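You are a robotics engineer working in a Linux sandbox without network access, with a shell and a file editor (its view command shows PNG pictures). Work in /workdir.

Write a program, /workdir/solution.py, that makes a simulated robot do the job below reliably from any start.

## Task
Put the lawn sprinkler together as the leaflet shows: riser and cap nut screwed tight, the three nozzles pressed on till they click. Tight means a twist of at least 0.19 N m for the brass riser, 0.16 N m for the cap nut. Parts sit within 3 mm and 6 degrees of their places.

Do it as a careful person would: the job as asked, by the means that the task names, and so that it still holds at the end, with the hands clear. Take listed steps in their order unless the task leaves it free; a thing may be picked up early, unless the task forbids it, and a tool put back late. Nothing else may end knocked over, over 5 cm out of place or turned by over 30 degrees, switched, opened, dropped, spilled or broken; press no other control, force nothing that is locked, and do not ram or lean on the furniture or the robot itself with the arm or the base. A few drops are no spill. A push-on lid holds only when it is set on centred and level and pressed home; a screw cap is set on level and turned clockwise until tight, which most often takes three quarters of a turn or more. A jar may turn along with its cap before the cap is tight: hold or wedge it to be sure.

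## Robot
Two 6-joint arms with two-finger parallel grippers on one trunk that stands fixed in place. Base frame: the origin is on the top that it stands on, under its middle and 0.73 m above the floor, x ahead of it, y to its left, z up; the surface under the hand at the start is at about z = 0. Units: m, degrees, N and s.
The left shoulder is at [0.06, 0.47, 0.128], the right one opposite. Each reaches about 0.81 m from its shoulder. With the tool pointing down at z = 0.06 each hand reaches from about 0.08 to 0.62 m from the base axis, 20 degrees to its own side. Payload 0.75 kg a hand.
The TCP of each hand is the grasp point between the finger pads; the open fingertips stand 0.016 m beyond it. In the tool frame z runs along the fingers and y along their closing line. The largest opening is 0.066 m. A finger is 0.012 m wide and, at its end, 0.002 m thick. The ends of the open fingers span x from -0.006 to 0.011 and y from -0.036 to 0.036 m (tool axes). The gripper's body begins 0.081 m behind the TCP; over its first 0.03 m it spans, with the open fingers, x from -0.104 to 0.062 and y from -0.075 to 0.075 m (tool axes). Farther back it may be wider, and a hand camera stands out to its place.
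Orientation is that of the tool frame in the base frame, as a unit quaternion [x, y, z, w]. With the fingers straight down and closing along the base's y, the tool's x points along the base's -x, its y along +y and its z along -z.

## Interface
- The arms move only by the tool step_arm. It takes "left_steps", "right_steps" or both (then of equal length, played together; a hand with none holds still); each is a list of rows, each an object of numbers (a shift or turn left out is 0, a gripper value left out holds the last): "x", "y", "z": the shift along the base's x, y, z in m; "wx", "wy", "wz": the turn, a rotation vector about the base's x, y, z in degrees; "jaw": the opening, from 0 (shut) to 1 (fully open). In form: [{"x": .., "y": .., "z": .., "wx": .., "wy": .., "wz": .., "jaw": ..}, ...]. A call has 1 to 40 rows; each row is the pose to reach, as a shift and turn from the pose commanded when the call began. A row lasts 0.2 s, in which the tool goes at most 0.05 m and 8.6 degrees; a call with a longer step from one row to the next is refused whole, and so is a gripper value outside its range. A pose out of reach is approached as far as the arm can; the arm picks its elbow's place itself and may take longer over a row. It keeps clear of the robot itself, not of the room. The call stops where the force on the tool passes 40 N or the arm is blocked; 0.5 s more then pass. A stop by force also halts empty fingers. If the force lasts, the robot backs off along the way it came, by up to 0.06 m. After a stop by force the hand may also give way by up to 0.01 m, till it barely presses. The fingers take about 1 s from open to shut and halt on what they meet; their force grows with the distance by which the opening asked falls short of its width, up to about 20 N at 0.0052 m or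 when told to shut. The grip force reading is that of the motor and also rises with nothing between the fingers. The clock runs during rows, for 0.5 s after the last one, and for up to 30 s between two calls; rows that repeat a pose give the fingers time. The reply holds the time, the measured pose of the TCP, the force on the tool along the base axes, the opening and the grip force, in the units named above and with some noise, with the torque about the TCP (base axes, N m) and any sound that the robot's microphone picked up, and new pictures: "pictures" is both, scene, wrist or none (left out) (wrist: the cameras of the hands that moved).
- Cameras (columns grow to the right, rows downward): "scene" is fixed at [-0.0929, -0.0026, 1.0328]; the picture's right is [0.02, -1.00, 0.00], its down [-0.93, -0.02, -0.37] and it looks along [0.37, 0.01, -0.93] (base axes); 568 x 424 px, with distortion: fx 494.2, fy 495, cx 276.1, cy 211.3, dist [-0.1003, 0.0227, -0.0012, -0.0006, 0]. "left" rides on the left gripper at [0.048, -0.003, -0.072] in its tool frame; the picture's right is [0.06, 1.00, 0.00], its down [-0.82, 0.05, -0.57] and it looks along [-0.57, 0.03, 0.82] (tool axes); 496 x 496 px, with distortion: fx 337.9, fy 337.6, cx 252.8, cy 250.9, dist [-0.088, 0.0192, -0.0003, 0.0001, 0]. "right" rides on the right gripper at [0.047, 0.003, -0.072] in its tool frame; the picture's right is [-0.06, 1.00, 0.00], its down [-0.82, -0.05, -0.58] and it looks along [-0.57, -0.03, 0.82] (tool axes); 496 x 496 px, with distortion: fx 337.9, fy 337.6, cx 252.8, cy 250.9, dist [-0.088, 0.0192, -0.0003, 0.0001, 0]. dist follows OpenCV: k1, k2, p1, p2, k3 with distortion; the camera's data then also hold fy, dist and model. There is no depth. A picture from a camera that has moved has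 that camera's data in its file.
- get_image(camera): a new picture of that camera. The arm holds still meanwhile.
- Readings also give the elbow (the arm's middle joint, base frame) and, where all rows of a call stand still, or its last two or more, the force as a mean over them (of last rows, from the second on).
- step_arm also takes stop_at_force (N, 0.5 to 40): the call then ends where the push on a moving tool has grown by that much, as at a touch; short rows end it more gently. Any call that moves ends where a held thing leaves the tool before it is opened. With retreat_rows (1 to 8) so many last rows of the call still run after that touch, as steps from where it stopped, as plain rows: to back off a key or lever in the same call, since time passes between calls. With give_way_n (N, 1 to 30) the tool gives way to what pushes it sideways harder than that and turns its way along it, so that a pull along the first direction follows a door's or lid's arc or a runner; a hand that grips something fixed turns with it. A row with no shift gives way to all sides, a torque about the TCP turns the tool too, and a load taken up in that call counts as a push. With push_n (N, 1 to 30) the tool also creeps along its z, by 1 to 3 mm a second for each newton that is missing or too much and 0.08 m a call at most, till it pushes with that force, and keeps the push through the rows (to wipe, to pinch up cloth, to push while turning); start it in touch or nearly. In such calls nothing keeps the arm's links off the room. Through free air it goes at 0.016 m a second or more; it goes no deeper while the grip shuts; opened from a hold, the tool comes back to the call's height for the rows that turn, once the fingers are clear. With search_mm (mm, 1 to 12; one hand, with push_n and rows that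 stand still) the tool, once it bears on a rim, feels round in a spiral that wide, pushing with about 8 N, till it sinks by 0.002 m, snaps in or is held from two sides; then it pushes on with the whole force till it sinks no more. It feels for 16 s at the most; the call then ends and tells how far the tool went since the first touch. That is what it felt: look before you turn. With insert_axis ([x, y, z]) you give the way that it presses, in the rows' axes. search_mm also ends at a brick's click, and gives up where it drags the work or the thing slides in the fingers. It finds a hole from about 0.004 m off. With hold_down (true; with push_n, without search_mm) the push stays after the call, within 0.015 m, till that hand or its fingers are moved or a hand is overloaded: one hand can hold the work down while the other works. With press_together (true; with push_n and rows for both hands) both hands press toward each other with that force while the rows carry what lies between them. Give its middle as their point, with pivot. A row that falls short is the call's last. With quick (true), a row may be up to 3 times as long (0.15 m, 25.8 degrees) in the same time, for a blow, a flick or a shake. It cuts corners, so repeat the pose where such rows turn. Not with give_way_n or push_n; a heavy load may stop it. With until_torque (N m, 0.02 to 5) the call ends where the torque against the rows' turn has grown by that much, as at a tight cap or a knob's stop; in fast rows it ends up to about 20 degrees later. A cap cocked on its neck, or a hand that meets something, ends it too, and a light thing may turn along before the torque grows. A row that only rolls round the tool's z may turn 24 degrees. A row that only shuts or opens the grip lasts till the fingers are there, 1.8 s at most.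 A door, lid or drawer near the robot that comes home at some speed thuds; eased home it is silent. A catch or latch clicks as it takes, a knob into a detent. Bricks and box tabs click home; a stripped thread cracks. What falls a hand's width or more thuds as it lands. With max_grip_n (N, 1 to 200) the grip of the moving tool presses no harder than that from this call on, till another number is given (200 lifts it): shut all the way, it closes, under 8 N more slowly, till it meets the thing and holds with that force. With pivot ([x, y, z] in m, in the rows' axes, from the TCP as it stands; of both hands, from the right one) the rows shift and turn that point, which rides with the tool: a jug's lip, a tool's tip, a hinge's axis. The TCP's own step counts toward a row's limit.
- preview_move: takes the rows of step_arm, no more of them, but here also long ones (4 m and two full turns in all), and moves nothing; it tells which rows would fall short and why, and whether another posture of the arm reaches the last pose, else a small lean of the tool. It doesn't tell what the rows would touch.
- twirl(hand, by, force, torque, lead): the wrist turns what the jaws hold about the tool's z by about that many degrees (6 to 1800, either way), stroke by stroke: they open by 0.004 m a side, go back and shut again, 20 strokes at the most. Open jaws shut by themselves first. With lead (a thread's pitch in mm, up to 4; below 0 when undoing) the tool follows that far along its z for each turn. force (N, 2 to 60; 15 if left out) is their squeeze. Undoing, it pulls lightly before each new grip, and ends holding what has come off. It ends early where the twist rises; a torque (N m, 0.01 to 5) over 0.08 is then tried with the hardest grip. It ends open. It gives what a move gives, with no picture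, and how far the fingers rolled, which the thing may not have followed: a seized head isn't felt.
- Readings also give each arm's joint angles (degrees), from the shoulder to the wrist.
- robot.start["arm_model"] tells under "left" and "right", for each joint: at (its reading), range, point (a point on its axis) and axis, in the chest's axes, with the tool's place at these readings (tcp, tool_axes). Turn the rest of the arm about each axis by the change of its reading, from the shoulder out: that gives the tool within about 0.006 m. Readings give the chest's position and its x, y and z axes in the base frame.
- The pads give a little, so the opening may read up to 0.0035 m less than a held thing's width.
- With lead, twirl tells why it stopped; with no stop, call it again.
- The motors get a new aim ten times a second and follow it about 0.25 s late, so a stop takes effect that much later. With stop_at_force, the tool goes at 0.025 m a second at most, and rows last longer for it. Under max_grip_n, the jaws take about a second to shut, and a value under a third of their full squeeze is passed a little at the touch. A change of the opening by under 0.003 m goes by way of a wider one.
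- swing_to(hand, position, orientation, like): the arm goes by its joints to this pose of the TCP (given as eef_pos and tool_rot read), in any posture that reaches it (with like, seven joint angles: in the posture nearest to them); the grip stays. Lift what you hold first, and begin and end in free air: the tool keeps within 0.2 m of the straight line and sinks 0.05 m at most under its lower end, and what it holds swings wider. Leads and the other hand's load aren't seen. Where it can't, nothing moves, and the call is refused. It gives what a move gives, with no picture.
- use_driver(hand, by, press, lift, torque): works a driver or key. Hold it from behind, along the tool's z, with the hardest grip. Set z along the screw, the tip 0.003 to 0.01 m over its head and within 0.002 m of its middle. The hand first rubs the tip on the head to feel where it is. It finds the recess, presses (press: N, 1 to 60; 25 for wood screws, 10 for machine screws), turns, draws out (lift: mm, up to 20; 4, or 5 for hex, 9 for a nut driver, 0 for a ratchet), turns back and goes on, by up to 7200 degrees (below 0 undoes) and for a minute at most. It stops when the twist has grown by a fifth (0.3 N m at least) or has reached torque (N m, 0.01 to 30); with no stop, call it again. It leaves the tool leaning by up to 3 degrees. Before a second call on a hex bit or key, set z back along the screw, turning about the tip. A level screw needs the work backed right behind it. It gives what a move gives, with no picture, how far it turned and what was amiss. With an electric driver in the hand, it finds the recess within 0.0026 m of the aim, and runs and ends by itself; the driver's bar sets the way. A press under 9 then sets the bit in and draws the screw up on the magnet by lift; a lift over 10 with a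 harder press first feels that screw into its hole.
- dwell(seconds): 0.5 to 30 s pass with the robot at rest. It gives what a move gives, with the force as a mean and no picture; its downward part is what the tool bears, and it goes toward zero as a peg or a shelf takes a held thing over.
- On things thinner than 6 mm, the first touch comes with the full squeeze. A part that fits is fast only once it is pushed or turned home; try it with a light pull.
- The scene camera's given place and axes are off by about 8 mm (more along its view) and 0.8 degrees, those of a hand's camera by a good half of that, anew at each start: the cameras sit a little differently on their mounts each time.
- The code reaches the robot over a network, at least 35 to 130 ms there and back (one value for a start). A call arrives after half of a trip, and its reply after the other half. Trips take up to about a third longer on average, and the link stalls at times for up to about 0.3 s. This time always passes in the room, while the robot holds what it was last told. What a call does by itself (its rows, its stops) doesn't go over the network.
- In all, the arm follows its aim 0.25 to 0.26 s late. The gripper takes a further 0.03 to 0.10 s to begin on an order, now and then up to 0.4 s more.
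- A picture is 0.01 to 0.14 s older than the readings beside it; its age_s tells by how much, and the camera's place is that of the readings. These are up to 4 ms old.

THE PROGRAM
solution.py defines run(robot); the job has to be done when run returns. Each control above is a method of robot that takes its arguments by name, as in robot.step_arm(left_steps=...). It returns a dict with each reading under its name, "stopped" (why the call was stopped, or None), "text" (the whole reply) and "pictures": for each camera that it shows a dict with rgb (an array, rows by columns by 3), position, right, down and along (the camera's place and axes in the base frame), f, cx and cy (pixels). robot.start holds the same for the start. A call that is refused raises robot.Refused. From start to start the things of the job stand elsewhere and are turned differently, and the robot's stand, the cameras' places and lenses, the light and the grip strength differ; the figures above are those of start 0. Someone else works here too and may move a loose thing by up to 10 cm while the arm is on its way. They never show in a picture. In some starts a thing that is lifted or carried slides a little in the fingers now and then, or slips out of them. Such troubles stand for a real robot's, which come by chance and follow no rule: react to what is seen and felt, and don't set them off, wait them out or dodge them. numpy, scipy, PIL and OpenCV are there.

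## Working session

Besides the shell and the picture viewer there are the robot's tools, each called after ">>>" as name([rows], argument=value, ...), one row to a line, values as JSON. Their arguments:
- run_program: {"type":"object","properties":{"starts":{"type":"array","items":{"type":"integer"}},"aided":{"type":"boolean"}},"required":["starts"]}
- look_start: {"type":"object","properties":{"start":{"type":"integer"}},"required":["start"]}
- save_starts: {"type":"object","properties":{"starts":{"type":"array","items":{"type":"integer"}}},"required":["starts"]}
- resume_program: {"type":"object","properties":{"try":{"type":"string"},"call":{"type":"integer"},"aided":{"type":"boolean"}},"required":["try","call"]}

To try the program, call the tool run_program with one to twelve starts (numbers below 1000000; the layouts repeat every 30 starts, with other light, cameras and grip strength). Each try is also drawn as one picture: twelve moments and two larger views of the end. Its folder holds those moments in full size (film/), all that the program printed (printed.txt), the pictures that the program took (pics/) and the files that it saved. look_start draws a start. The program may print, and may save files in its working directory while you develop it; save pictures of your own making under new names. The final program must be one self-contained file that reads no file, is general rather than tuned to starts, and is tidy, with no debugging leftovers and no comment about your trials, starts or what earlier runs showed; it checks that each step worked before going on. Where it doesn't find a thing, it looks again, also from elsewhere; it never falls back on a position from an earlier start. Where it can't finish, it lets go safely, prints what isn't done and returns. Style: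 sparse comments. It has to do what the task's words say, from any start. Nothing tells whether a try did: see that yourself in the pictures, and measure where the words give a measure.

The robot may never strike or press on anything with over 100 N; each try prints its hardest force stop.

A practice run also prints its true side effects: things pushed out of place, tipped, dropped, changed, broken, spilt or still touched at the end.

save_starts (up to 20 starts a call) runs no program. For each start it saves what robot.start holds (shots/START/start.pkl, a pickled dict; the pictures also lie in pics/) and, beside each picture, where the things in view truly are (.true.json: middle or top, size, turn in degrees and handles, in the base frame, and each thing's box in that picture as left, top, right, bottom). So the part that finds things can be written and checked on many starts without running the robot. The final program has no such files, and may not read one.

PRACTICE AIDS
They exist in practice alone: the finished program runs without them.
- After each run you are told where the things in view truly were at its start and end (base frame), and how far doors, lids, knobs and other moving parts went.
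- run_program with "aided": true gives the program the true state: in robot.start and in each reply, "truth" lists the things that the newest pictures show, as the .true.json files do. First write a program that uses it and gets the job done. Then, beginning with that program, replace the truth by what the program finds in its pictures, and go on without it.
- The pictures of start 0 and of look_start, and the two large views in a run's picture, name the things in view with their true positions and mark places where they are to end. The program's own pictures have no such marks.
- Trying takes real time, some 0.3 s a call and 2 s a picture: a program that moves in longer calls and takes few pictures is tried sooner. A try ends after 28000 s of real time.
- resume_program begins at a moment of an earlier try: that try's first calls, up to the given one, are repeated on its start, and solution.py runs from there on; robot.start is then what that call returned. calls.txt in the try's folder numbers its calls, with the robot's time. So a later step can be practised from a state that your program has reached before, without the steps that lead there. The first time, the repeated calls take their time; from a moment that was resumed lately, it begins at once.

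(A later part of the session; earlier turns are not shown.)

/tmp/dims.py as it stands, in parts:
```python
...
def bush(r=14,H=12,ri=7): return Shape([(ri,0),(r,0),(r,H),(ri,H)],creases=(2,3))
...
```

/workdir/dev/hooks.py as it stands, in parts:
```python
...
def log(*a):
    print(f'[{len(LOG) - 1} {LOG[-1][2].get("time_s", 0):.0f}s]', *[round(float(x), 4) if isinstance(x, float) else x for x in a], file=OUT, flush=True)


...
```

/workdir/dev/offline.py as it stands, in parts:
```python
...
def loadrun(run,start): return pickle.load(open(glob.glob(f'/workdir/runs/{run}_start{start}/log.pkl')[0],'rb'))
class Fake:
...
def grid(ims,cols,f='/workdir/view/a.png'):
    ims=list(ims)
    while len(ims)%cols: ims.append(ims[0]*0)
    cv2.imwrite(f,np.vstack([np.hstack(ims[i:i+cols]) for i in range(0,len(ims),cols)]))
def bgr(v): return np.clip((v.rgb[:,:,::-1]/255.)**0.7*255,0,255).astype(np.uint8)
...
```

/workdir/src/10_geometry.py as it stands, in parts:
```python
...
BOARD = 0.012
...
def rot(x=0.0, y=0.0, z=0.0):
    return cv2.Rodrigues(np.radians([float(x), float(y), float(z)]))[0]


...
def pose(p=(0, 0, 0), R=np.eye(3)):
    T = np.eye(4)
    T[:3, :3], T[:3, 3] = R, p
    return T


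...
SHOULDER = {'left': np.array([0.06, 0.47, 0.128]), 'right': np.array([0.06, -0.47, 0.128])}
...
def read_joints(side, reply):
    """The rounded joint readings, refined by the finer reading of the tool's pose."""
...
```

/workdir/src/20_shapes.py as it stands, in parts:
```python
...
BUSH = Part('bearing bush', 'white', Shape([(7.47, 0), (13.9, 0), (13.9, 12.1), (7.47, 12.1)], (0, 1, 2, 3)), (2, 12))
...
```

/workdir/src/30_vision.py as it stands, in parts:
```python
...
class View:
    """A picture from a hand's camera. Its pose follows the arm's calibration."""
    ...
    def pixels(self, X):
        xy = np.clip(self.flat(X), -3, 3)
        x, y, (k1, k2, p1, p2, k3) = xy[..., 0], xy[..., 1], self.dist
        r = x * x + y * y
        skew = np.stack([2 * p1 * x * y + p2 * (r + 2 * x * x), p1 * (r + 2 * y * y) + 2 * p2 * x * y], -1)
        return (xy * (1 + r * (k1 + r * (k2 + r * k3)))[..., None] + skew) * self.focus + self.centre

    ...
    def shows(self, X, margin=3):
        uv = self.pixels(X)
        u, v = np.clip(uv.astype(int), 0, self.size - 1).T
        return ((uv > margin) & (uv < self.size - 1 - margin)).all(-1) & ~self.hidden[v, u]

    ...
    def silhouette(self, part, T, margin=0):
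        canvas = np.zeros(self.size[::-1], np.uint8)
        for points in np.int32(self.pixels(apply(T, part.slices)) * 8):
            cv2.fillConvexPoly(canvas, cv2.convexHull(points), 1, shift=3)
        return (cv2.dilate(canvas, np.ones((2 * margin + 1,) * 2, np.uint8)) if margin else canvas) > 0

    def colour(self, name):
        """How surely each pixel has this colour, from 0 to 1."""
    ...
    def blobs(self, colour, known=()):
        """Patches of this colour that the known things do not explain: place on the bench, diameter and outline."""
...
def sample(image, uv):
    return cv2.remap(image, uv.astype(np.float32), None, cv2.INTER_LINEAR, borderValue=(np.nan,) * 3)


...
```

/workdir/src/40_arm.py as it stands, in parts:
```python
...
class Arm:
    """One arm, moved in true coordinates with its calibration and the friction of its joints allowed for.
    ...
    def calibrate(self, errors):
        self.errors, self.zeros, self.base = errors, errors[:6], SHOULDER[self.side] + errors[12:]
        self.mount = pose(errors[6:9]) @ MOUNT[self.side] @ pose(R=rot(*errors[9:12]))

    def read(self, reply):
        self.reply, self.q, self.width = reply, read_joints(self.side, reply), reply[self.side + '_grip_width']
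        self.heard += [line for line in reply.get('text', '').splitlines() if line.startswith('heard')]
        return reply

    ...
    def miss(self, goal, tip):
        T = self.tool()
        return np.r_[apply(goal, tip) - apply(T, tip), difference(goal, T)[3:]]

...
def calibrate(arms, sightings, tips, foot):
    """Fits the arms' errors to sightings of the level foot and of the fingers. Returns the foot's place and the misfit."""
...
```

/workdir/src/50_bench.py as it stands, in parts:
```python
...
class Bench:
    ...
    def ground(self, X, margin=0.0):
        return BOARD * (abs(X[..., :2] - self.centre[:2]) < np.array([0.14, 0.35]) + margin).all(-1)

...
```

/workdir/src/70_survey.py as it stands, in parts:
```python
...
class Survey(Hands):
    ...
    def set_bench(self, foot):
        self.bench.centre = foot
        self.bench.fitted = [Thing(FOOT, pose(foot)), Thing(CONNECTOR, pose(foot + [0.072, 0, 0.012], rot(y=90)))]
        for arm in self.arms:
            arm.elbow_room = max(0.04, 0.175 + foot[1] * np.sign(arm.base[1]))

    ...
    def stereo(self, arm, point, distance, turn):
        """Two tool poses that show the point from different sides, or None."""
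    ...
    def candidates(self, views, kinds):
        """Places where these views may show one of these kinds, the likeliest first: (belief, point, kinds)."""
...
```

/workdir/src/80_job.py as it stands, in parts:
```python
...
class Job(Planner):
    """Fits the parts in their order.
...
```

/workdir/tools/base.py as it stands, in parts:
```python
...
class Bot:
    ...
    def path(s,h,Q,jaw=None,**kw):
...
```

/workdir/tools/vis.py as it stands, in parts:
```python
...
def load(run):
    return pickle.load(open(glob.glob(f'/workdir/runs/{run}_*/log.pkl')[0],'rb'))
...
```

View /workdir/view/a.png

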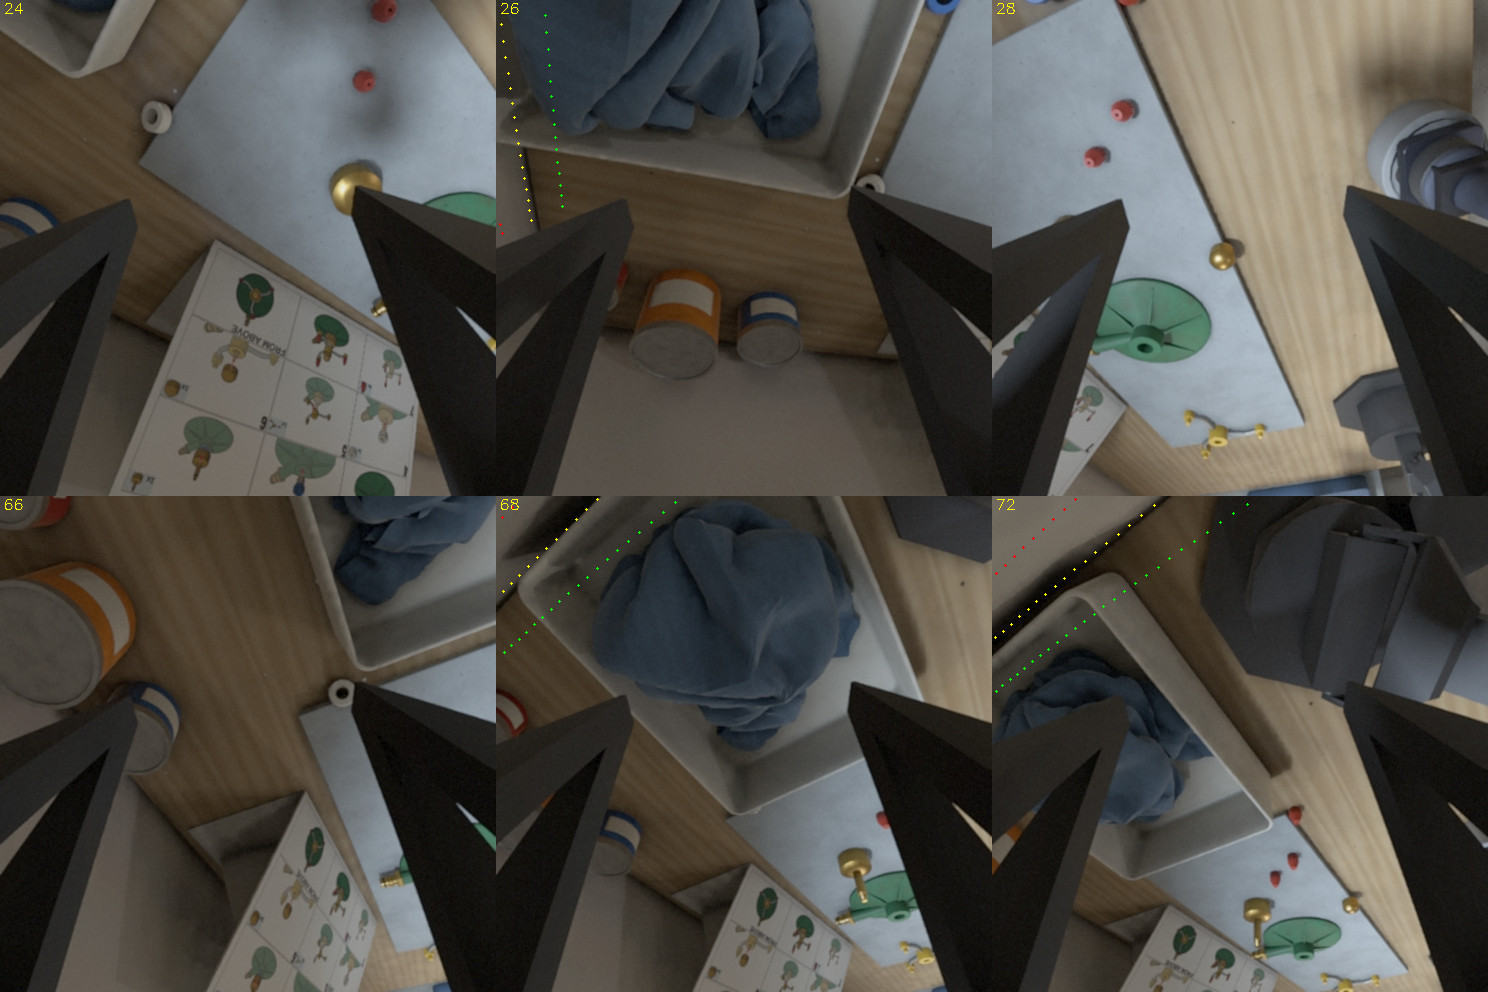

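```bash
cd /workdir; cat > /tmp/w2.py <<'E'
exec(open('/workdir/dev/offline.py').read())
L=loadrun('026',334); NOTES,VIEWS=pickle.load(open('runs/026_start334/notes.pkl','rb'))
job=Job(Fake(L[0][2])); arms={a.side:a for a in job.arms}
for v in VIEWS:
    if v['call']>23: arms[v['side']].calibrate(v['errors']); arms[v['side']].cast=v['cast']
job.set_bench(np.array([0.366,0.131,BOARD]))
ims=[]
for c in (24,26,66):
    r=L[c][2]; a=arms['right']; a.q=read_joints('right',r); a.width=0.066
    v=View(a,r['pictures']['right'])
    print(c,[(p.round(3),round(s,3)) for p,s,o in v.blobs('white')])
    print('  cand',[(round(b,2),p.round(3),[k.name for k in ks]) for b,p,ks in job.candidates([v],{BUSH})])
    u=v.pixels(np.array([0.454,-0.229,0.013])).astype(int)
    for im in (bgr(v),cv2.cvtColor(np.uint8(v.colour('white')*255),cv2.COLOR_GRAY2BGR)):
        ims.append(cv2.resize(cv2.getRectSubPix(im,(100,100),tuple(map(float,u))),(400,400),interpolation=cv2.INTER_NEAREST))
print(job.stereo(arms['right'],np.array([0.454,-0.229,0.02]),0.19,0))
grid(ims[::2]+ims[1::2],3)
E
python3 /tmp/w2.py; cat dev/data.py; cat dev/plantest.py
```

```text
24 [(array([0.947, 0.639, 0.02 ]), np.float64(0.035)), (array([0.866, 0.75 , 0.02 ]), np.float64(0.037)), (array([1.281, 0.203, 0.02 ]), np.float64(0.027)), (array([0.85 , 0.575, 0.02 ]), np.float64(0.018)), (array([0.791, 0.688, 0.02 ]), np.float64(0.022)), (array([0.842, 0.482, 0.02 ]), np.float64(0.035)), (array([0.823, 0.268, 0.02 ]), np.float64(0.024)), (array([0.672, 0.392, 0.02 ]), np.float64(0.015)), (array([0.621, 0.431, 0.02 ]), np.float64(0.019)), (array([0.711, 0.276, 0.02 ]), np.float64(0.022)), (array([0.834, 0.043, 0.02 ]), np.float64(0.015)), (array([0.645, 0.316, 0.02 ]), np.float64(0.034)), (array([0.563, 0.297, 0.02 ]), np.float64(0.025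)), (array([0.638, 0.175, 0.02 ]), np.float64(0.018)), (array([0.578, 0.166, 0.02 ]), np.float64(0.02)), (array([0.648, 0.108, 0.02 ]), np.float64(0.014)), (array([0.519, 0.218, 0.02 ]), np.float64(0.012)), (array([0.585, 0.134, 0.02 ]), np.float64(0.013)), (array([0.643, 0.066, 0.02 ]), np.float64(0.023)), (array([0.63 , 0.021, 0.02 ]), np.float64(0.016)), (array([0.495, 0.148, 0.02 ]), np.float64(0.019)), (array([0.525, 0.107, 0.02 ]), np.float64(0.027)), (array([ 0.532, -0.023,  0.02 ]), np.float64(0.022)), (array([ 0.412, -0.298,  0.02 ]), np.float64(0.014)), (array([ 0.412, -0.323,  0.02 ]), np.float64(0.008))]
  cand []
26 [(array([ 0.443, -0.519,  0.02 ]), np.float64(0.015)), (array([ 0.393, -0.297,  0.02 ]), np.float64(0.011)), (array([ 0.403, -0.352,  0.02 ]), np.float64(0.016)), (array([ 0.422, -0.465,  0.02 ]), np.float64(0.009)), (array([ 0.414, -0.508,  0.02 ]), np.float64(0.007)), (array([ 0.396, -0.429,  0.02 ]), np.float64(0.008)), (array([ 0.399, -0.495,  0.02 ]), np.float64(0.008)), (array([ 0.381, -0.481,  0.02 ]), np.float64(0.009)), (array([ 0.365, -0.349,  0.02 ]), np.float64(0.018)), (array([ 0.372, -0.376,  0.02 ]), np.float64(0.025)), (array([ 0.348, -0.257,  0.02 ]), np.float64(0.029)), (array([ 0.327, -0.387,  0.02 ]), np.float64(0.011)), (array([ 0.346, -0.427,  0.02 ]), np.float64(0.02))]
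  cand []
66 [(array([0.715, 0.582, 0.02 ]), np.float64(0.019)), (array([0.722, 0.403, 0.02 ]), np.float64(0.017)), (array([0.627, 0.539, 0.02 ]), np.float64(0.065)), (array([0.6  , 0.306, 0.02 ]), np.float64(0.022)), (array([0.628, 0.249, 0.02 ]), np.float64(0.027)), (array([0.54 , 0.291, 0.02 ]), np.float64(0.041)), (array([0.58 , 0.178, 0.02 ]), np.float64(0.034)), (array([0.606, 0.114, 0.02 ]), np.float64(0.019)), (array([0.493, 0.135, 0.02 ]), np.float64(0.024)), (array([0.598, 0.061, 0.02 ]), np.float64(0.013)), (array([0.529, 0.118, 0.02 ]), np.float64(0.025)), (array([ 0.536, -0.016,  0.02 ]), np.float64(0.02)), (array([ 0.341, -0.251,  0.02 ]), np.float64(0.02)), (array([ 0.393, -0.3  ,  0.02 ]), np.float64(0.007)), (array([ 0.413, -0.348,  0.02 ]), np.float64(0.009)), (array([ 0.355, -0.339,  0.02 ]), np.float64(0.007)), (array([ 0.397, -0.353,  0.02 ]), np.float64(0.012)), (array([ 0.353, -0.347,  0.02 ]), np.float64(0.015)), (array([ 0.393, -0.367,  0.02 ]), np.float64(0.009)), (array([ 0.35 , -0.367,  0.02 ]), np.float64(0.006)), (array([ 0.357, -0.373,  0.02 ]), np.float64(0.022)), (array([ 0.402, -0.395,  0.02 ]), np.float64(0.011))]
  cand []
(array([[-0.8784,  0.4779,  0.    ,  0.4411],
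       [ 0.4779,  0.8784,  0.    , -0.228 ],
       [ 0.    ,  0.    , -1.    ,  0.1254],
       [ 0.    ,  0.    ,  0.    ,  1.    ]]), array([[ 0.0253, -0.9997,  0.    ,  0.4596],
       [-0.9997, -0.0253,  0.    , -0.2406],
       [ 0.    ,  0.    , -1.    ,  0.1254],
       [ 0.    ,  0.    ,  0.    ,  1.    ]]))
exec(open('/workdir/dev/offline.py').read())
NAMES={'grit screen':SCREEN,'brass riser':RISER,'bearing bush':BUSH,'three-arm rotor':ROTOR,'cap nut':NUT,'arm nozzle':NOZZLE}
def dataset(run,st):
    """survey views, close-up pairs, truth, shift"""
    L=loadrun(run,st); S=pickle.load(open(f'/workdir/runs/{run}_start{st}/state_setup.pkl','rb')); View.grids.clear(); arms,V=replay_views(L)
    for a,e in zip(arms.values(),S['arms']): a.calibrate(e[0])
    for v in V: v.update()
    board=[t for t in L[0][2]['truth'] if t['name']=='grey work board'][0]['centre']; shift=(S['centre']-board)*[1,1,0]
    lines=[l for l in open(f'/workdir/runs/{run}_start{st}/out.txt') if ' close ' in l and 'True' in l]
    close=V[len(V)-len(lines):]; pairs={}
    for l,v in zip(lines,close):
        name=l.split('close ')[1].split(' [')[0]; p=l.split('[')[2].split(']')[0]; pairs.setdefault((name,p),[]).append(v)
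    out=[]
    for (name,p),vs in pairs.items():
        part={q.name:q for q in NAMES.values()}[name]; p=np.array(p.split(),float)
        ts=[t for t in vs[-1].truth if NAMES.get(t['name']) is part]
        if ts: out.append((part,vs,min(ts,key=lambda t:norm(np.array(t['centre'][:2])-p[:2]))))
    return dict(V=V[:len(V)-len(lines)],close=out,shift=shift,centre=S['centre'],L=L,arms=arms)
GOOD=(300,301,302,303,305,311,313,323)
def balance(D):
    c=D['centre']; ring=np.array([rot(z=a)[:,0] for a in range(30,331,5)])*.105+c
    for s,a in D['arms'].items():
        g=np.nanmedian(np.vstack([sample(v.log,v.pixels(ring[v.shows(ring)])[None])[0] for v in D['V'] if v.arm is a and v.shows(ring).sum()>20]),0); a.cast=g-g.mean()
exec(open('/workdir/dev/data.py').read())
np.set_printoptions(precision=3)
Hands.log=staticmethod(lambda *a:None)
def layout(st,dirn):
    th={}
    for c in ('scene','left','right'):
        for t in json.load(open(f'/workdir/shots/{st}/pics/000_{c}.true.json'))['things']:
            th[(t['name'],tuple(round(x,2) for x in t['centre'][:2]))]=t
    job=Job(Fake(pickle.load(open(f'/workdir/shots/{st}/start.pkl','rb'))))
    c=np.array(([t['centre'] for t in th.values() if t['name']=='grey work board']+[np.array(t['centre'])-[.019,0,0] for t in th.values() if t['name']=='sprinkler foot']+[[.365,t['centre'][1]+.56,0] for t in th.values() if t['name']=='washing basket'])[0]); c[2]=BOARD; job.set_bench(c)
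    for t in th.values():
        part=NAMES.get(t['name'])
        if not part: continue
        p=np.array(t['centre']); R=np.eye(3)
        if part is ROTOR: R=rot(z=t['yaw']-44+26.4); p=p+rot(z=t['yaw']-44)@[-.003,-.0155,0]
        if t['tilt']>2:
            d=p[:2]-c[:2]; edge=np.abs(np.abs(d)-[.14,.35]); ax=edge.argmin()
            tw=bearing(np.eye(3)[ax]*np.sign(d[ax])) if t['tilt']<50 else t['yaw']+dirn
            R=leaning(t['tilt'],tw)@R
        T=pose(R=R); P=apply(T,part.points); mid=(P.min(0)+P.max(0))/2
        if t['tilt']>2: p[:2]-=mid[:2]
        z=t['foot_top_z'][0]; z=BOARD*(z>.006) if t['tilt']<50 or 1 else z
        if t['tilt']>50: z=job.bench.ground(np.array(t['centre']))
        T[:3,3]=[p[0],p[1],z-P[:,2].min()]; job.bench.loose.append(Thing(part,T))
    return job
def simulate(st,dirn=0):
    job=layout(st,dirn); out=[]; t0=time.time()
    for step in STEPS:
        k=0
        txt=step.part.name[-5:]+':'
        if not any(t.part is step.part for t in job.bench.loose): txt+='(unseen)'
        else:
          for _ in range(5):
            try: (arm,thing,grip),direct=job.plan(step)
            except Failure as e: txt+='FAIL '+str(e); break
            job.bench.loose.remove(thing); hold=inv(grip); txt+=f'~{job.bench.squeeze*1e3:.0f}'*bool(job.bench.squeeze); job.bench.squeeze=0
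            txt+=f"{arm.side[0].upper()}{tilt(-grip[:3,2]):.0f}"+(f"t{tilt(thing.pose[:3,2]):.0f}" if tilt(thing.pose[:3,2])>2 else '')
            if direct:
                opts=[(c,k) for k in job.targets(step) for c,s in zip(job.put_costs(arm,step,k,hold),SPINS) if step.part.round or s%120==0]
                c,k=cheapest(opts); txt+=f'({c:.1f})'
                if step.part is NOZZLE: job.bare.remove(k)
                break
            spots=job.spots(arm,Thing(thing.part,raised(thing.pose,.03)),job.endings(step)); c,T=job.best_rest(arm,thing.part,hold,spots)
            if T is None: txt+='NOREST'; break
            P=T@hold; left=tilt(P[:3,2]); txt+=f'>[{P[0,3]:.2f},{P[1,3]:.2f} tool{tilt(-T[:3,2]):.0f} left{left:.0f}]'
            g=job.bench.ground(P[:3,3])
            if left<27: P=upright(P,np.r_[P[:2,3],g])
            else:
                P=pose(P[:3,3],leaning({NOZZLE:112,RISER:111,NUT:87,SCREEN:75,BUSH:90}[thing.part],bearing(P[:3,2]))); P=raised(P,g-apply(P,thing.part.points)[:,2].min())
            job.bench.loose.append(Thing(thing.part,P))
        job.bench.fitted.append(Thing(step.part,job.place(step,k if step.part is NOZZLE else 0))); out.append(txt)
        if step.torque:
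            T=raised(job.bench.fitted[-1].pose,step.aim+.003)@grip_frame(step.part,0,True)
            cs=[]
            for a in job.arms:
                q=a.solve(T,-30); U=T if q is None else spun(T,-q[5]); cs.append(job.bench.cost(a,[U,raised(U,.02)],hand_points(JAW),job.bench.obstacles(job.bench.fitted)))
            if min(cs)>3: out.append('SCREW %.1f'%min(cs))
        job.done+=1
    print(st,'y%.2f'%job.foot[1],' '.join(out),'%.0fs'%(time.time()-t0),flush=True)
if __name__=='__main__':
    for a in sys.argv[1:]:
        st,_,d=a.partition(':'); simulate(int(st),int(d or 0))
```

View /workdir/view/a.png

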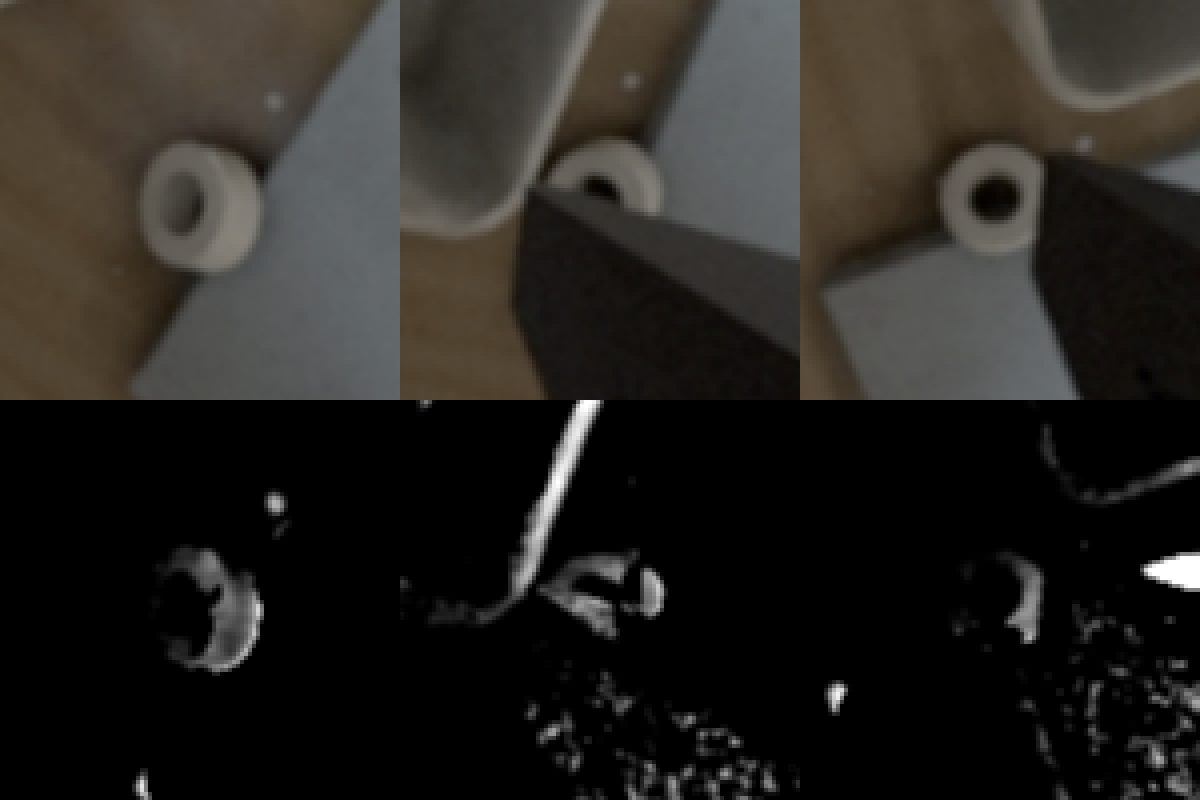

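```bash
cd /workdir; ls runs | tr '\n' ' '; du -sh runs; nproc; free -g; python3 - <<'E'
import pickle
L=pickle.load(open('/workdir/runs/026_start334/log.pkl','rb'))
for t in L[24][2]['truth']: print(t)
E
python3 - <<'E'
import json,numpy as np
N={'grit screen':'S','brass riser':'R','bearing bush':'B','three-arm rotor':'O','cap nut':'N','arm nozzle':'z'}
for st in range(30):
    th={}
    for c in ('scene','left','right'):
        for t in json.load(open(f'/workdir/shots/{st}/pics/000_{c}.true.json'))['things']:
            th[(t['name'],tuple(round(x,2) for x in t['centre'][:2]))]=t
    c=([t['centre'][1] for t in th.values() if t['name'] in('grey work board','sprinkler foot')]+[t['centre'][1]+.56 for t in th.values() if t['name']=='washing basket'])[0]
    print(st,'%.2f'%c,' '.join('%s(%.2f,%.2f)'%(N[t['name']],t['centre'][0],t['centre'][1]-c) for t in th.values() if t['name'] in N), [ (t['name'],t['centre'],t['size']) for t in th.values() if 'tray' in t['name']][:1] if st in (7,16) else '')
E
```

```text
002_start1 004_start0 005_start0 006_start0 007_start0 007_start7 007_start9 008_start0 008_start2 008_start7 008_start9 009_start16 009_start7 010_start0 010_start7 011_start7 012_start7 013_start7 014_start18 014_start7 015_start7 016_start7 017_start7 018_start7 019_start7 020_start7 021_start300 021_start301 021_start302 021_start303 021_start304 021_start305 021_start308 021_start310 021_start311 021_start313 021_start314 021_start323 022_start1 023_start307 023_start316 023_start330 024_start0 025_start0 025_start7 025_start9 026_start331 026_start333 026_start334 026_start335 026_start338 026_start339 026_start341 026_start343 026_start344 026_start349 026_start350 026_start353 3.1G	runs
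2
               total        used        free      shared  buff/cache   available
Mem:               3           0           3           0           0           3
Swap:              0           0           0
{'name': 'grit screen', 'centre': [0.275, -0.241, 0.014], 'size': [0.029, 0.028, 0.027], 'yaw': 142.0, 'tilt': 0, 'foot_top_z': [0.0, 0.027]}
{'name': 'bearing bush', 'centre': [0.452, -0.229, 0.013], 'size': [0.028, 0.027, 0.012], 'yaw': 148.0, 'tilt': 37, 'foot_top_z': [-0.003, 0.029]}
{'name': 'three-arm rotor', 'centre': [0.4, 0.436, 0.024], 'size': [0.154, 0.151, 0.025], 'yaw': -52.0, 'tilt': 0, 'foot_top_z': [0.012, 0.037]}
{'name': 'brass riser', 'centre': [0.381, -0.03, 0.052], 'size': [0.051, 0.051, 0.079], 'yaw': -56.0, 'tilt': 0, 'foot_top_z': [0.012, 0.091]}
{'name': 'cap nut', 'centre': [0.23, 0.05, 0.023], 'size': [0.03, 0.03, 0.022], 'yaw': 3.0, 'tilt': 0, 'foot_top_z': [0.012, 0.035]}
{'name': 'arm nozzle', 'centre': [0.258, -0.131, 0.024], 'size': [0.018, 0.018, 0.024], 'yaw': -8.0, 'tilt': 0, 'foot_top_z': [0.012, 0.036]}
{'name': 'arm nozzle', 'centre': [0.305, -0.102, 0.024], 'size': [0.018, 0.018, 0.024], 'yaw': 21.0, 'tilt': 0, 'foot_top_z': [0.012, 0.036]}
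{'name': 'arm nozzle', 'centre': [0.213, -0.211, 0.012], 'size': [0.018, 0.018, 0.024], 'yaw': -156.0, 'tilt': 0, 'foot_top_z': [0.0, 0.024]}
{'name': 'washing basket', 'centre': [0.325, -0.43, 0.043], 'size': [0.3, 0.23, 0.085], 'yaw': -90.0, 'tilt': 0, 'foot_top_z': [0.0, 0.085]}
{'name': 'blue t-shirt', 'centre': [0.333, -0.453, 0.048], 'corners': [[0.249, -0.352, 0.006], [0.27, -0.528, 0.065], [0.424, -0.524, 0.007], [0.398, -0.305, 0.011]], 'top_z': 0.148, 'own_corners': [[0.427, -0.444, 0.008], [0.323, -0.472, 0.006], [0.414, -0.324, 0.016], [0.402, -0.512, 0.005]], 'lies_open': 0.12, 'neck': [0.223, -0.42, 0.009]}
{'name': 'sprinkler foot', 'centre': [0.384, 0.13, 0.034], 'size': [0.164, 0.202, 0.044], 'yaw': -90.0, 'tilt': 0, 'foot_top_z': [0.012, 0.056]}
{'name': 'grease tin', 'centre': [0.67, -0.29, 0.031], 'size': [0.084, 0.084, 0.062], 'yaw': -90.0, 'tilt': 0, 'foot_top_z': [0.0, 0.062]}
{'name': 'grey work board', 'centre': [0.365, 0.13, 0.006], 'size': [0.7, 0.28, 0.012], 'yaw': -90.0, 'tilt': 0, 'foot_top_z': [0.0, 0.012]}
{'name': 'leaflet', 'centre': [0.625, 0.113, 0.133], 'size': [0.42, 0.193, 0.265], 'yaw': -88.0, 'tilt': 0, 'foot_top_z': [0.0, 0.265]}
{'name': 'hand cleaner tin', 'centre': [0.66, -0.41, 0.05], 'size': [0.1, 0.1, 0.1], 'yaw': -90.0, 'tilt': 0, 'foot_top_z': [0.0, 0.1]}
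0 0.03 S(0.24,-0.11) B(0.35,-0.15) O(0.32,0.32) R(0.20,-0.27) N(0.46,-0.31) z(0.36,-0.27) z(0.41,-0.38) z(0.25,-0.18) 
1 0.03 S(0.28,0.14) B(0.24,0.07) O(0.35,0.29) R(0.18,-0.17) N(0.35,-0.31) z(0.27,-0.27) z(0.54,-0.25) z(0.32,-0.20) 
2 -0.02 S(0.21,-0.25) B(0.29,-0.16) O(0.28,0.21) R(0.20,-0.03) N(0.23,-0.37) z(0.36,-0.38) z(0.43,-0.16) z(0.49,-0.24) 
3 0.03 S(0.34,-0.36) B(0.39,-0.34) O(0.36,0.31) R(0.49,-0.45) N(0.40,-0.25) z(0.23,0.01) z(0.30,-0.14) z(0.32,-0.21) 
4 0.13 S(0.28,-0.37) B(0.45,-0.36) O(0.40,0.31) R(0.38,-0.16) N(0.23,-0.08) z(0.26,-0.26) z(0.30,-0.23) z(0.21,-0.34) 
5 0.03 S(0.24,0.08) B(0.38,-0.32) O(0.38,0.29) R(0.19,-0.20) N(0.41,-0.17) z(0.34,-0.27) z(0.17,-0.36) z(0.48,-0.22) 
6 0.03 S(0.26,-0.35) B(0.49,-0.31) O(0.29,0.27) R(0.46,-0.19) N(0.19,-0.32) z(0.38,-0.32) z(0.31,-0.34) z(0.43,-0.26) 
7 -0.07 S(0.21,-0.20) B(0.25,-0.01) O(0.34,0.31) R(0.35,-0.27) N(0.28,-0.11) z(0.42,-0.22) z(0.24,-0.05) z(0.35,-0.37) []
8 0.13 S(0.39,-0.28) B(0.44,-0.29) O(0.28,0.25) R(0.20,-0.26) N(0.32,-0.37) z(0.44,-0.36) z(0.26,-0.37) z(0.21,-0.16) 
9 0.13 S(0.20,-0.09) B(0.56,-0.33) O(0.29,0.26) R(0.38,-0.16) N(0.50,-0.26) z(0.43,-0.15) z(0.21,-0.15) z(0.33,-0.23) 
10 0.13 S(0.49,-0.24) B(0.48,-0.12) O(0.31,0.25) R(0.28,-0.37) N(0.43,-0.38) z(0.38,-0.33) z(0.43,-0.11) z(0.20,-0.05) 
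11 -0.02 S(0.18,-0.21) B(0.31,-0.24) O(0.35,0.31) R(0.37,-0.31) N(0.28,-0.36) z(0.23,-0.08) z(0.56,-0.34) z(0.41,-0.38) 
12 0.03 S(0.25,-0.12) B(0.12,-0.22) O(0.33,0.24) R(0.38,-0.16) N(0.47,-0.33) z(0.26,-0.27) z(0.29,-0.34) z(0.32,-0.20) 
13 -0.02 S(0.21,-0.20) B(0.39,-0.30) O(0.31,0.20) R(0.13,-0.03) N(0.47,-0.28) z(0.41,-0.23) z(0.47,-0.20) z(0.47,-0.36) 
14 0.13 S(0.38,-0.37) B(0.19,-0.37) O(0.37,0.29) R(0.29,-0.33) N(0.44,-0.26) z(0.18,-0.23) z(0.39,-0.14) z(0.21,-0.08) 
15 0.13 S(0.24,0.03) B(0.38,-0.38) O(0.39,0.22) R(0.42,-0.21) N(0.31,-0.26) z(0.37,-0.33) z(0.20,-0.05) z(0.25,-0.16) 
16 -0.07 S(0.30,-0.17) B(0.35,-0.38) O(0.36,0.26) R(0.53,-0.28) N(0.38,-0.14) z(0.41,-0.34) z(0.45,-0.27) z(0.25,-0.10) []
17 -0.02 S(0.35,-0.25) B(0.23,-0.15) O(0.25,0.21) R(0.48,-0.30) N(0.24,-0.02) z(0.49,-0.25) z(0.24,-0.35) z(0.31,-0.22) 
18 -0.07 S(0.21,-0.16) B(0.57,-0.29) O(0.36,0.29) R(0.46,-0.30) N(0.46,-0.15) z(0.24,-0.30) z(0.48,-0.22) z(0.20,-0.04) 
19 0.08 S(0.44,-0.37) B(0.29,-0.18) O(0.32,0.29) R(0.19,-0.21) N(0.44,-0.16) z(0.41,-0.26) z(0.36,-0.29) z(0.54,-0.23) 
20 0.13 S(0.52,-0.27) B(0.47,-0.33) O(0.35,0.20) R(0.37,-0.17) N(0.25,-0.08) z(0.19,-0.21) z(0.20,-0.33) z(0.34,-0.39) 
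21 0.03 S(0.35,-0.13) B(0.48,-0.15) O(0.33,0.21) R(0.42,-0.19) N(0.25,-0.13) z(0.45,-0.32) z(0.31,-0.31) z(0.21,-0.03) 
22 0.03 S(0.38,-0.27) B(0.24,-0.09) O(0.33,0.32) R(0.31,-0.25) N(0.23,-0.34) z(0.19,-0.28) z(0.40,-0.19) z(0.24,-0.23) 
23 0.03 S(0.24,-0.09) B(0.11,-0.13) O(0.28,0.21) R(0.32,-0.19) N(0.49,-0.42) z(0.26,-0.23) z(0.31,-0.33) z(0.19,-0.13) 
24 -0.02 S(0.33,-0.34) B(0.35,-0.17) O(0.34,0.30) R(0.47,-0.17) N(0.43,-0.37) z(0.28,-0.30) z(0.24,-0.31) z(0.24,-0.11) 
25 0.03 S(0.39,-0.34) B(0.47,-0.19) O(0.30,0.26) R(0.49,-0.31) N(0.41,-0.19) z(0.19,-0.10) z(0.25,-0.04) z(0.34,-0.14) 
26 0.03 S(0.29,-0.37) B(0.20,0.00) O(0.40,0.29) R(0.39,-0.38) N(0.19,-0.24) z(0.48,-0.27) z(0.33,-0.30) z(0.21,-0.20) 
27 0.03 S(0.33,-0.19) B(0.34,-0.26) O(0.28,0.28) R(0.19,-0.18) N(0.21,-0.08) z(0.40,-0.12) z(0.29,-0.35) z(0.28,-0.12) 
28 0.03 S(0.50,-0.32) B(0.40,-0.33) O(0.25,0.20) R(0.46,0.15) N(0.41,-0.28) z(0.26,-0.37) z(0.34,-0.30) z(0.23,-0.10) 
29 0.03 S(0.49,-0.21) B(0.39,-0.37) O(0.26,0.25) R(0.24,-0.32) N(0.48,-0.30) z(0.29,-0.30) z(0.28,-0.16) z(0.23,-0.01) 
```

```bash
cd /workdir; cat > dev/bushdata.py <<'E'
exec(open('/workdir/dev/offline.py').read())
out=[]
for d in sorted(glob.glob('/workdir/runs/02[1-9]_start*')):
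    try: L=pickle.load(open(d+'/log.pkl','rb'))
    except Exception as e: print(d,e); continue
    cal={}
    if os.path.exists(d+'/state_setup.pkl') and '021' in d:
        S=pickle.load(open(d+'/state_setup.pkl','rb')); cal={h:e[0] for h,e in zip(SHOULDER,S['arms'])}; centre=S['centre']
    elif os.path.exists(d+'/notes.pkl'):
        try: N,V=pickle.load(open(d+'/notes.pkl','rb'))
        except Exception: continue
        for v in V:
            if v['tag']!='cal':
                cal[v['side']]=v['errors']
        centre=[v for v in V if v['tag']!='cal'][0]['fitted'][0][1][:3,3] if cal else None
    if not cal or 'truth' not in L[0][2]: print('skip',d); continue
    View.grids.clear(); arms={h:Arm(Fake(L[0][2]),h) for h in SHOULDER}
    for h in cal: arms[h].calibrate(cal[h])
    ring=np.array([rot(z=a)[:,0] for a in range(30,331,5)])*.105+centre
    greys={h:[] for h in SHOULDER}; items=[]; first=None
    for i,(n,kw,r) in enumerate(L[1:200],1):
        for c,p in (r.get('pictures') or {}).items():
            if c not in cal: continue
            a=arms[c]; a.q=read_joints(c,r); a.width=r[c+'_grip_width']; v=View(a,p)
            if i<25 and v.shows(ring).sum()>20: greys[c].append(sample(v.log,v.pixels(ring[v.shows(ring)])[None])[0])
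            b=[t for t in r.get('truth') or [] if t['name']=='bearing bush']
            if not b or a.width<0.04: continue
            b=b[0]; P=np.array(b['centre'])
            if P[2]>0.035: continue
            if norm(P-v.eye)<0.55 and (P-v.eye)@v.camera[:3,2]>0.05 and v.shows(P+np.array([[0,0,0],[.015,0,0],[-.015,0,0],[0,.015,0],[0,-.015,0]])).all():
                items.append(dict(run=d[-12:],call=i,side=c,q=a.q,width=a.width,pic=p,truth=b,errors=cal[c],centre=centre))
    for it in items:
        g=np.nanmedian(np.vstack(greys[it['side']]),0); it['cast']=g-g.mean()
    items=items[::max(1,len(items)//9)][:11]
    print(d,len(items),flush=True); out+=items
pickle.dump(out,open('/tmp/bush.pkl','wb'))
E
python3 dev/bushdata.py
```

```text
/workdir/runs/021_start300 10
/workdir/runs/021_start301 11
/workdir/runs/021_start302 7
/workdir/runs/021_start303 3
skip /workdir/runs/021_start304
/workdir/runs/021_start305 8
skip /workdir/runs/021_start308
skip /workdir/runs/021_start310
/workdir/runs/021_start311 6
/workdir/runs/021_start313 6
skip /workdir/runs/021_start314
/workdir/runs/021_start323 6
/workdir/runs/022_start1 [Errno 2] No such file or directory: '/workdir/runs/022_start1/log.pkl'
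/workdir/runs/023_start307 10
/workdir/runs/023_start316 7
/workdir/runs/023_start330 11
skip /workdir/runs/024_start0
skip /workdir/runs/025_start0
skip /workdir/runs/025_start7
skip /workdir/runs/025_start9
/workdir/runs/026_start331 10
/workdir/runs/026_start333 9
/workdir/runs/026_start334 10
/workdir/runs/026_start335 9
/workdir/runs/026_start338 9
/workdir/runs/026_start339 4
/workdir/runs/026_start341 11
/workdir/runs/026_start343 9
/workdir/runs/026_start344 10
/workdir/runs/026_start349 11
/workdir/runs/026_start350 10
/workdir/runs/026_start353 9
```

```bash
cd /workdir; cat > dev/bushtest.py <<'E'
exec(open('/workdir/dev/offline.py').read())
D=pickle.load(open('/tmp/bush.pkl','rb')); START=pickle.load(open('/workdir/shots/0/start.pkl','rb'))
def mk(it):
    job=Job(Fake(START)); a={x.side:x for x in job.arms}[it['side']]; a.calibrate(it['errors']); a.cast=it['cast'].astype(np.float32); a.q=it['q']; a.width=it['width']
    job.set_bench(np.array([*it['centre'][:2],BOARD])); View.grids.clear(); v=View(a,it['pic'])
    P=np.array(it['truth']['centre'])+[it['centre'][0]-.365,it['centre'][1]-round((it['centre'][1]-.03)/.05)*.05-.03,0]
    return job,v,P
def crop(im,v,P,n=100):
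    u=v.pixels(P); r=int(0.035*338/norm(P-v.eye))
    return cv2.resize(cv2.getRectSubPix(im,(2*r,2*r),tuple(map(float,u))),(n,n),interpolation=cv2.INTER_AREA)
if __name__=='__main__':
    ims=[];miss=[];false=0
    for k,it in enumerate(D):
        job,v,P=mk(it); c=job.candidates([v],{BUSH}); hit=[g for g in c if norm(g[1][:2]-P[:2])<0.02]; false+=len(c)-len(hit)
        a=crop(bgr(v),v,P); b=crop(cv2.cvtColor(np.uint8(v.colour('white')*255),cv2.COLOR_GRAY2BGR),v,P)
        cv2.putText(a,f'{k}',(2,11),0,0.35,(0,255,255),1); cv2.putText(b,'%.2f'%hit[0][0] if hit else 'MISS',(2,11),0,0.35,(0,255,0) if hit else (0,0,255),1)
        if not hit or hit[0][0]<0.5: miss.append(k)
        ims.append(np.vstack([a,b]))
    print(len(D),'weak',len(miss),miss,'false',false)
    pick=miss+list(range(0,len(D),4)); grid([ims[k] for k in pick[:75]],15)
E
python3 dev/bushtest.py
```

```text
196 weak 35 [17, 18, 19, 56, 63, 64, 88, 90, 93, 102, 103, 104, 105, 106, 107, 108, 109, 110, 111, 112, 113, 133, 134, 135, 156, 177, 178, 179, 180, 181, 182, 183, 184, 185, 186] false 245
```

View /workdir/view/a.png

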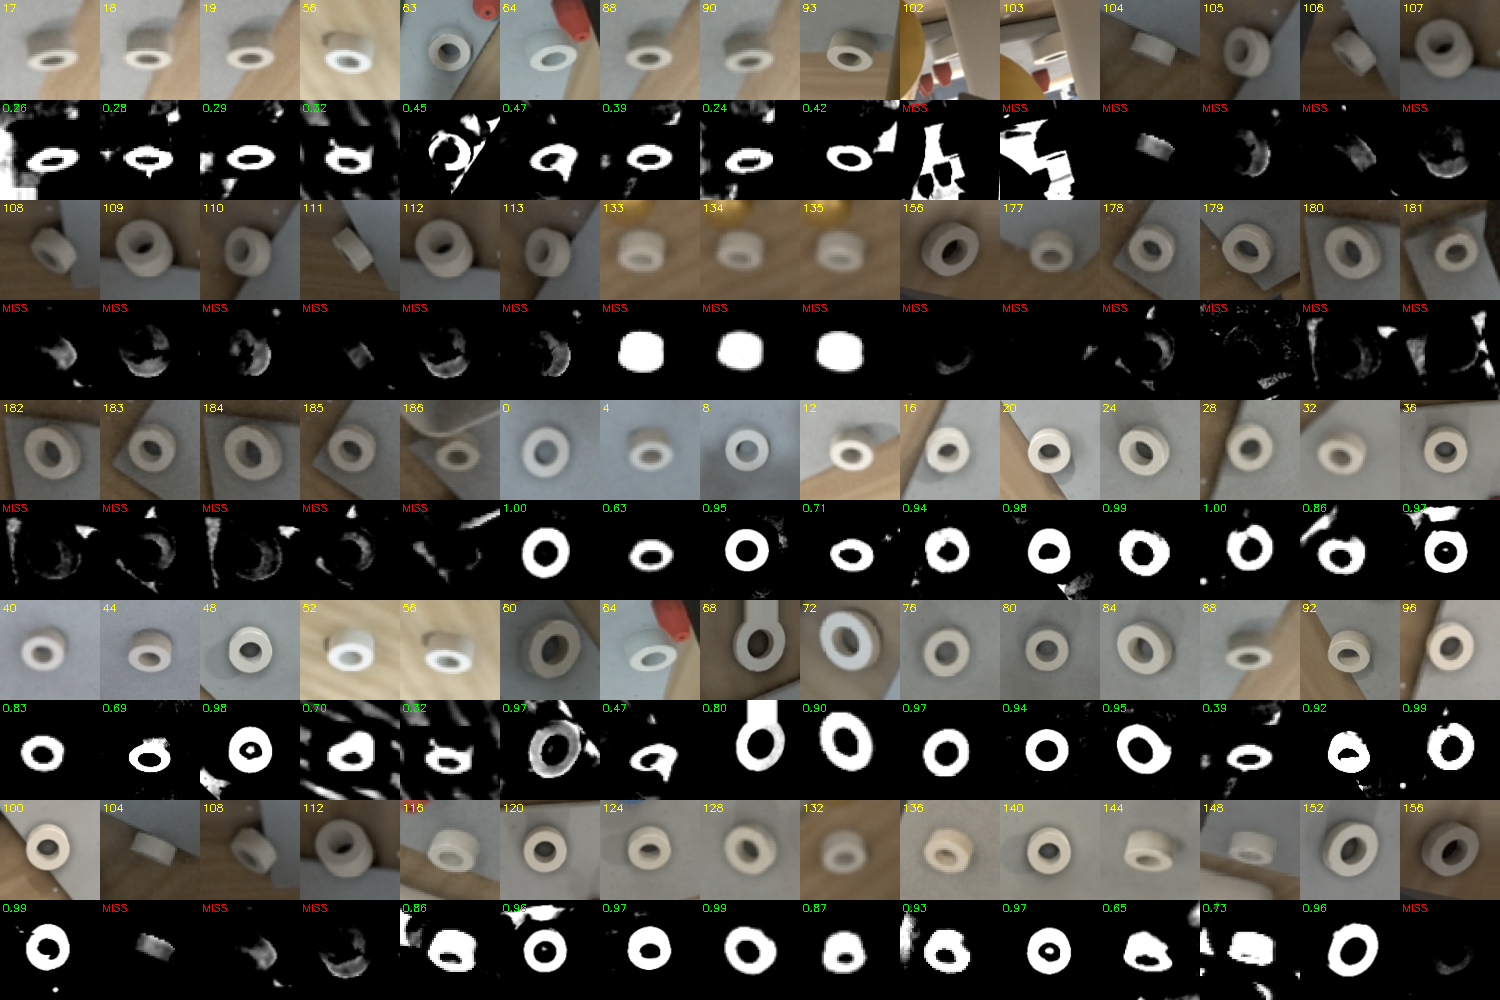

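```bash
cd /workdir; cat > /tmp/b2.py <<'E'
__name__='x'
exec(open('/workdir/dev/bushtest.py').read())
np.set_printoptions(precision=2)
for k in list(range(0,len(D),6))+[105,107,109,156,178,180,182,184]:
    it=D[k]; job,v,P=mk(it)
    T=pose([*P[:2],it['truth']['foot_top_z'][0]])
    sil=v.silhouette(BUSH,T,2); lg=v.log-v.arm.cast
    def f(px): 
        if len(px)<5: return '      -          '
        m=np.median(px,0); return '%5.2f %5.2f %5.2f'%((m[1]+m[2])/2,m[0]-m[1],m[1]-m[2])
    px=lg[sil]; l=px[:,0]+px[:,1]+px[:,2]; b=px[l>np.percentile(l,65)]
    ring=P*[1,1,0]+np.array([rot(z=a)[:,0]*r for a in range(0,360,10) for r in (0.025,0.035,0.05)]); g=job.bench.ground(ring,-0.006); o=job.bench.ground(ring,0.008)==0; ring[:,2]=g
    ok=v.shows(ring); S=sample(lg,v.pixels(ring)[None])[0]
    print(k,it['run'],'bush',f(b),'| board',f(S[ok&(g>0)]),'| wood',f(S[ok&o]))
E
python3 /tmp/b2.py
```

```text
0 021_start300 bush  5.10  0.05  0.06 | board  4.83 -0.01 -0.01 | wood       -          
6 021_start300 bush  5.18  0.04  0.05 | board  4.89 -0.02 -0.01 | wood       -          
12 021_start301 bush  5.40  0.04  0.04 | board  5.09  0.00 -0.00 | wood  4.71  0.20  0.26
18 021_start301 bush  5.24  0.05  0.05 | board  5.10  0.01  0.00 | wood  4.74  0.19  0.23
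24 021_start302 bush  5.17  0.04  0.05 | board  4.82 -0.00 -0.00 | wood       -          
30 021_start303 bush  5.08  0.04  0.05 | board  4.78 -0.01 -0.01 | wood  4.10  0.20  0.26
36 021_start305 bush  5.09  0.05  0.06 | board  4.74  0.01  0.00 | wood  4.15  0.22  0.28
42 021_start311 bush  5.03  0.06  0.07 | board  4.79  0.00 -0.00 | wood       -          
48 021_start313 bush  5.20  0.04  0.05 | board  4.88 -0.00 -0.01 | wood       -          
54 021_start323 bush  5.59 -0.01 -0.06 | board       -           | wood  5.04  0.09  0.14
60 023_start307 bush  4.44  0.13  0.15 | board  4.30  0.05  0.05 | wood  3.97  0.24  0.31
66 023_start307 bush  5.30  0.05  0.06 | board  4.94 -0.01  0.00 | wood  4.72  0.19  0.28
72 023_start316 bush  5.19  0.06  0.06 | board  4.96 -0.02 -0.00 | wood  4.38  0.21  0.24
78 023_start330 bush  5.13  0.03  0.02 | board  4.80 -0.02 -0.03 | wood       -          
84 023_start330 bush  5.11  0.03  0.03 | board  4.77 -0.02 -0.03 | wood       -          
90 026_start331 bush  4.97  0.07  0.06 | board  4.83  0.00  0.01 | wood  4.59  0.19  0.21
96 026_start333 bush  5.28  0.04  0.05 | board  4.98 -0.00 -0.01 | wood  4.27  0.18  0.28
102 026_start333 bush  5.03  0.04  0.04 | board  4.45  0.17  0.13 | wood  4.34  0.12  0.15
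108 026_start334 bush  4.28  0.15  0.11 | board  4.23  0.06  0.06 | wood  3.67  0.28  0.37
114 026_start335 bush  4.91  0.05  0.05 | board  4.57  0.00 -0.01 | wood  4.16  0.17  0.26
120 026_start335 bush  5.08  0.04  0.05 | board  4.73 -0.00 -0.01 | wood  4.17  0.20  0.26
126 026_start338 bush  4.98  0.02  0.03 | board  4.76 -0.01 -0.01 | wood       -          
132 026_start339 bush  4.80  0.06  0.07 | board       -           | wood  4.18  0.21  0.30
138 026_start341 bush  5.18  0.03  0.03 | board  4.88 -0.00 -0.01 | wood       -          
144 026_start341 bush  5.07  0.03  0.04 | board  4.74 -0.01 -0.02 | wood       -          
150 026_start343 bush  5.05  0.04  0.06 | board  4.73 -0.01 -0.00 | wood       -          
156 026_start344 bush  4.38  0.16  0.18 | board       -           | wood  4.07  0.25  0.31
162 026_start344 bush  5.17  0.09  0.08 | board       -           | wood  4.59  0.23  0.29
168 026_start349 bush  5.00  0.04  0.05 | board  4.66 -0.00 -0.01 | wood       -          
174 026_start349 bush  5.04  0.04  0.06 | board  4.71  0.00 -0.01 | wood       -          
180 026_start350 bush  4.55  0.17  0.17 | board  4.32  0.10  0.09 | wood  3.75  0.34  0.42
186 026_start350 bush  4.48  0.17  0.19 | board  4.34  0.11  0.10 | wood  3.89  0.31  0.28
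192 026_start353 bush  5.04  0.03  0.01 | board       -           | wood  4.43  0.18  0.19
105 026_start334 bush  4.43  0.14  0.16 | board  4.31  0.06  0.06 | wood  3.73  0.27  0.35
107 026_start334 bush  4.34  0.15  0.16 | board  4.26  0.06  0.07 | wood  3.68  0.28  0.35
109 026_start334 bush  4.39  0.14  0.16 | board  4.32  0.05  0.07 | wood  3.72  0.29  0.36
156 026_start344 bush  4.38  0.16  0.18 | board       -           | wood  4.07  0.25  0.31
178 026_start350 bush  4.57  0.16  0.17 | board  4.34  0.09  0.10 | wood  3.79  0.34  0.42
180 026_start350 bush  4.55  0.17  0.17 | board  4.32  0.10  0.09 | wood  3.75  0.34  0.42
182 026_start350 bush  4.58  0.17  0.18 | board  4.38  0.09  0.10 | wood  3.81  0.33  0.43
184 026_start350 bush  4.56  0.16  0.18 | board  4.34  0.10  0.10 | wood  3.78  0.33  0.43
```

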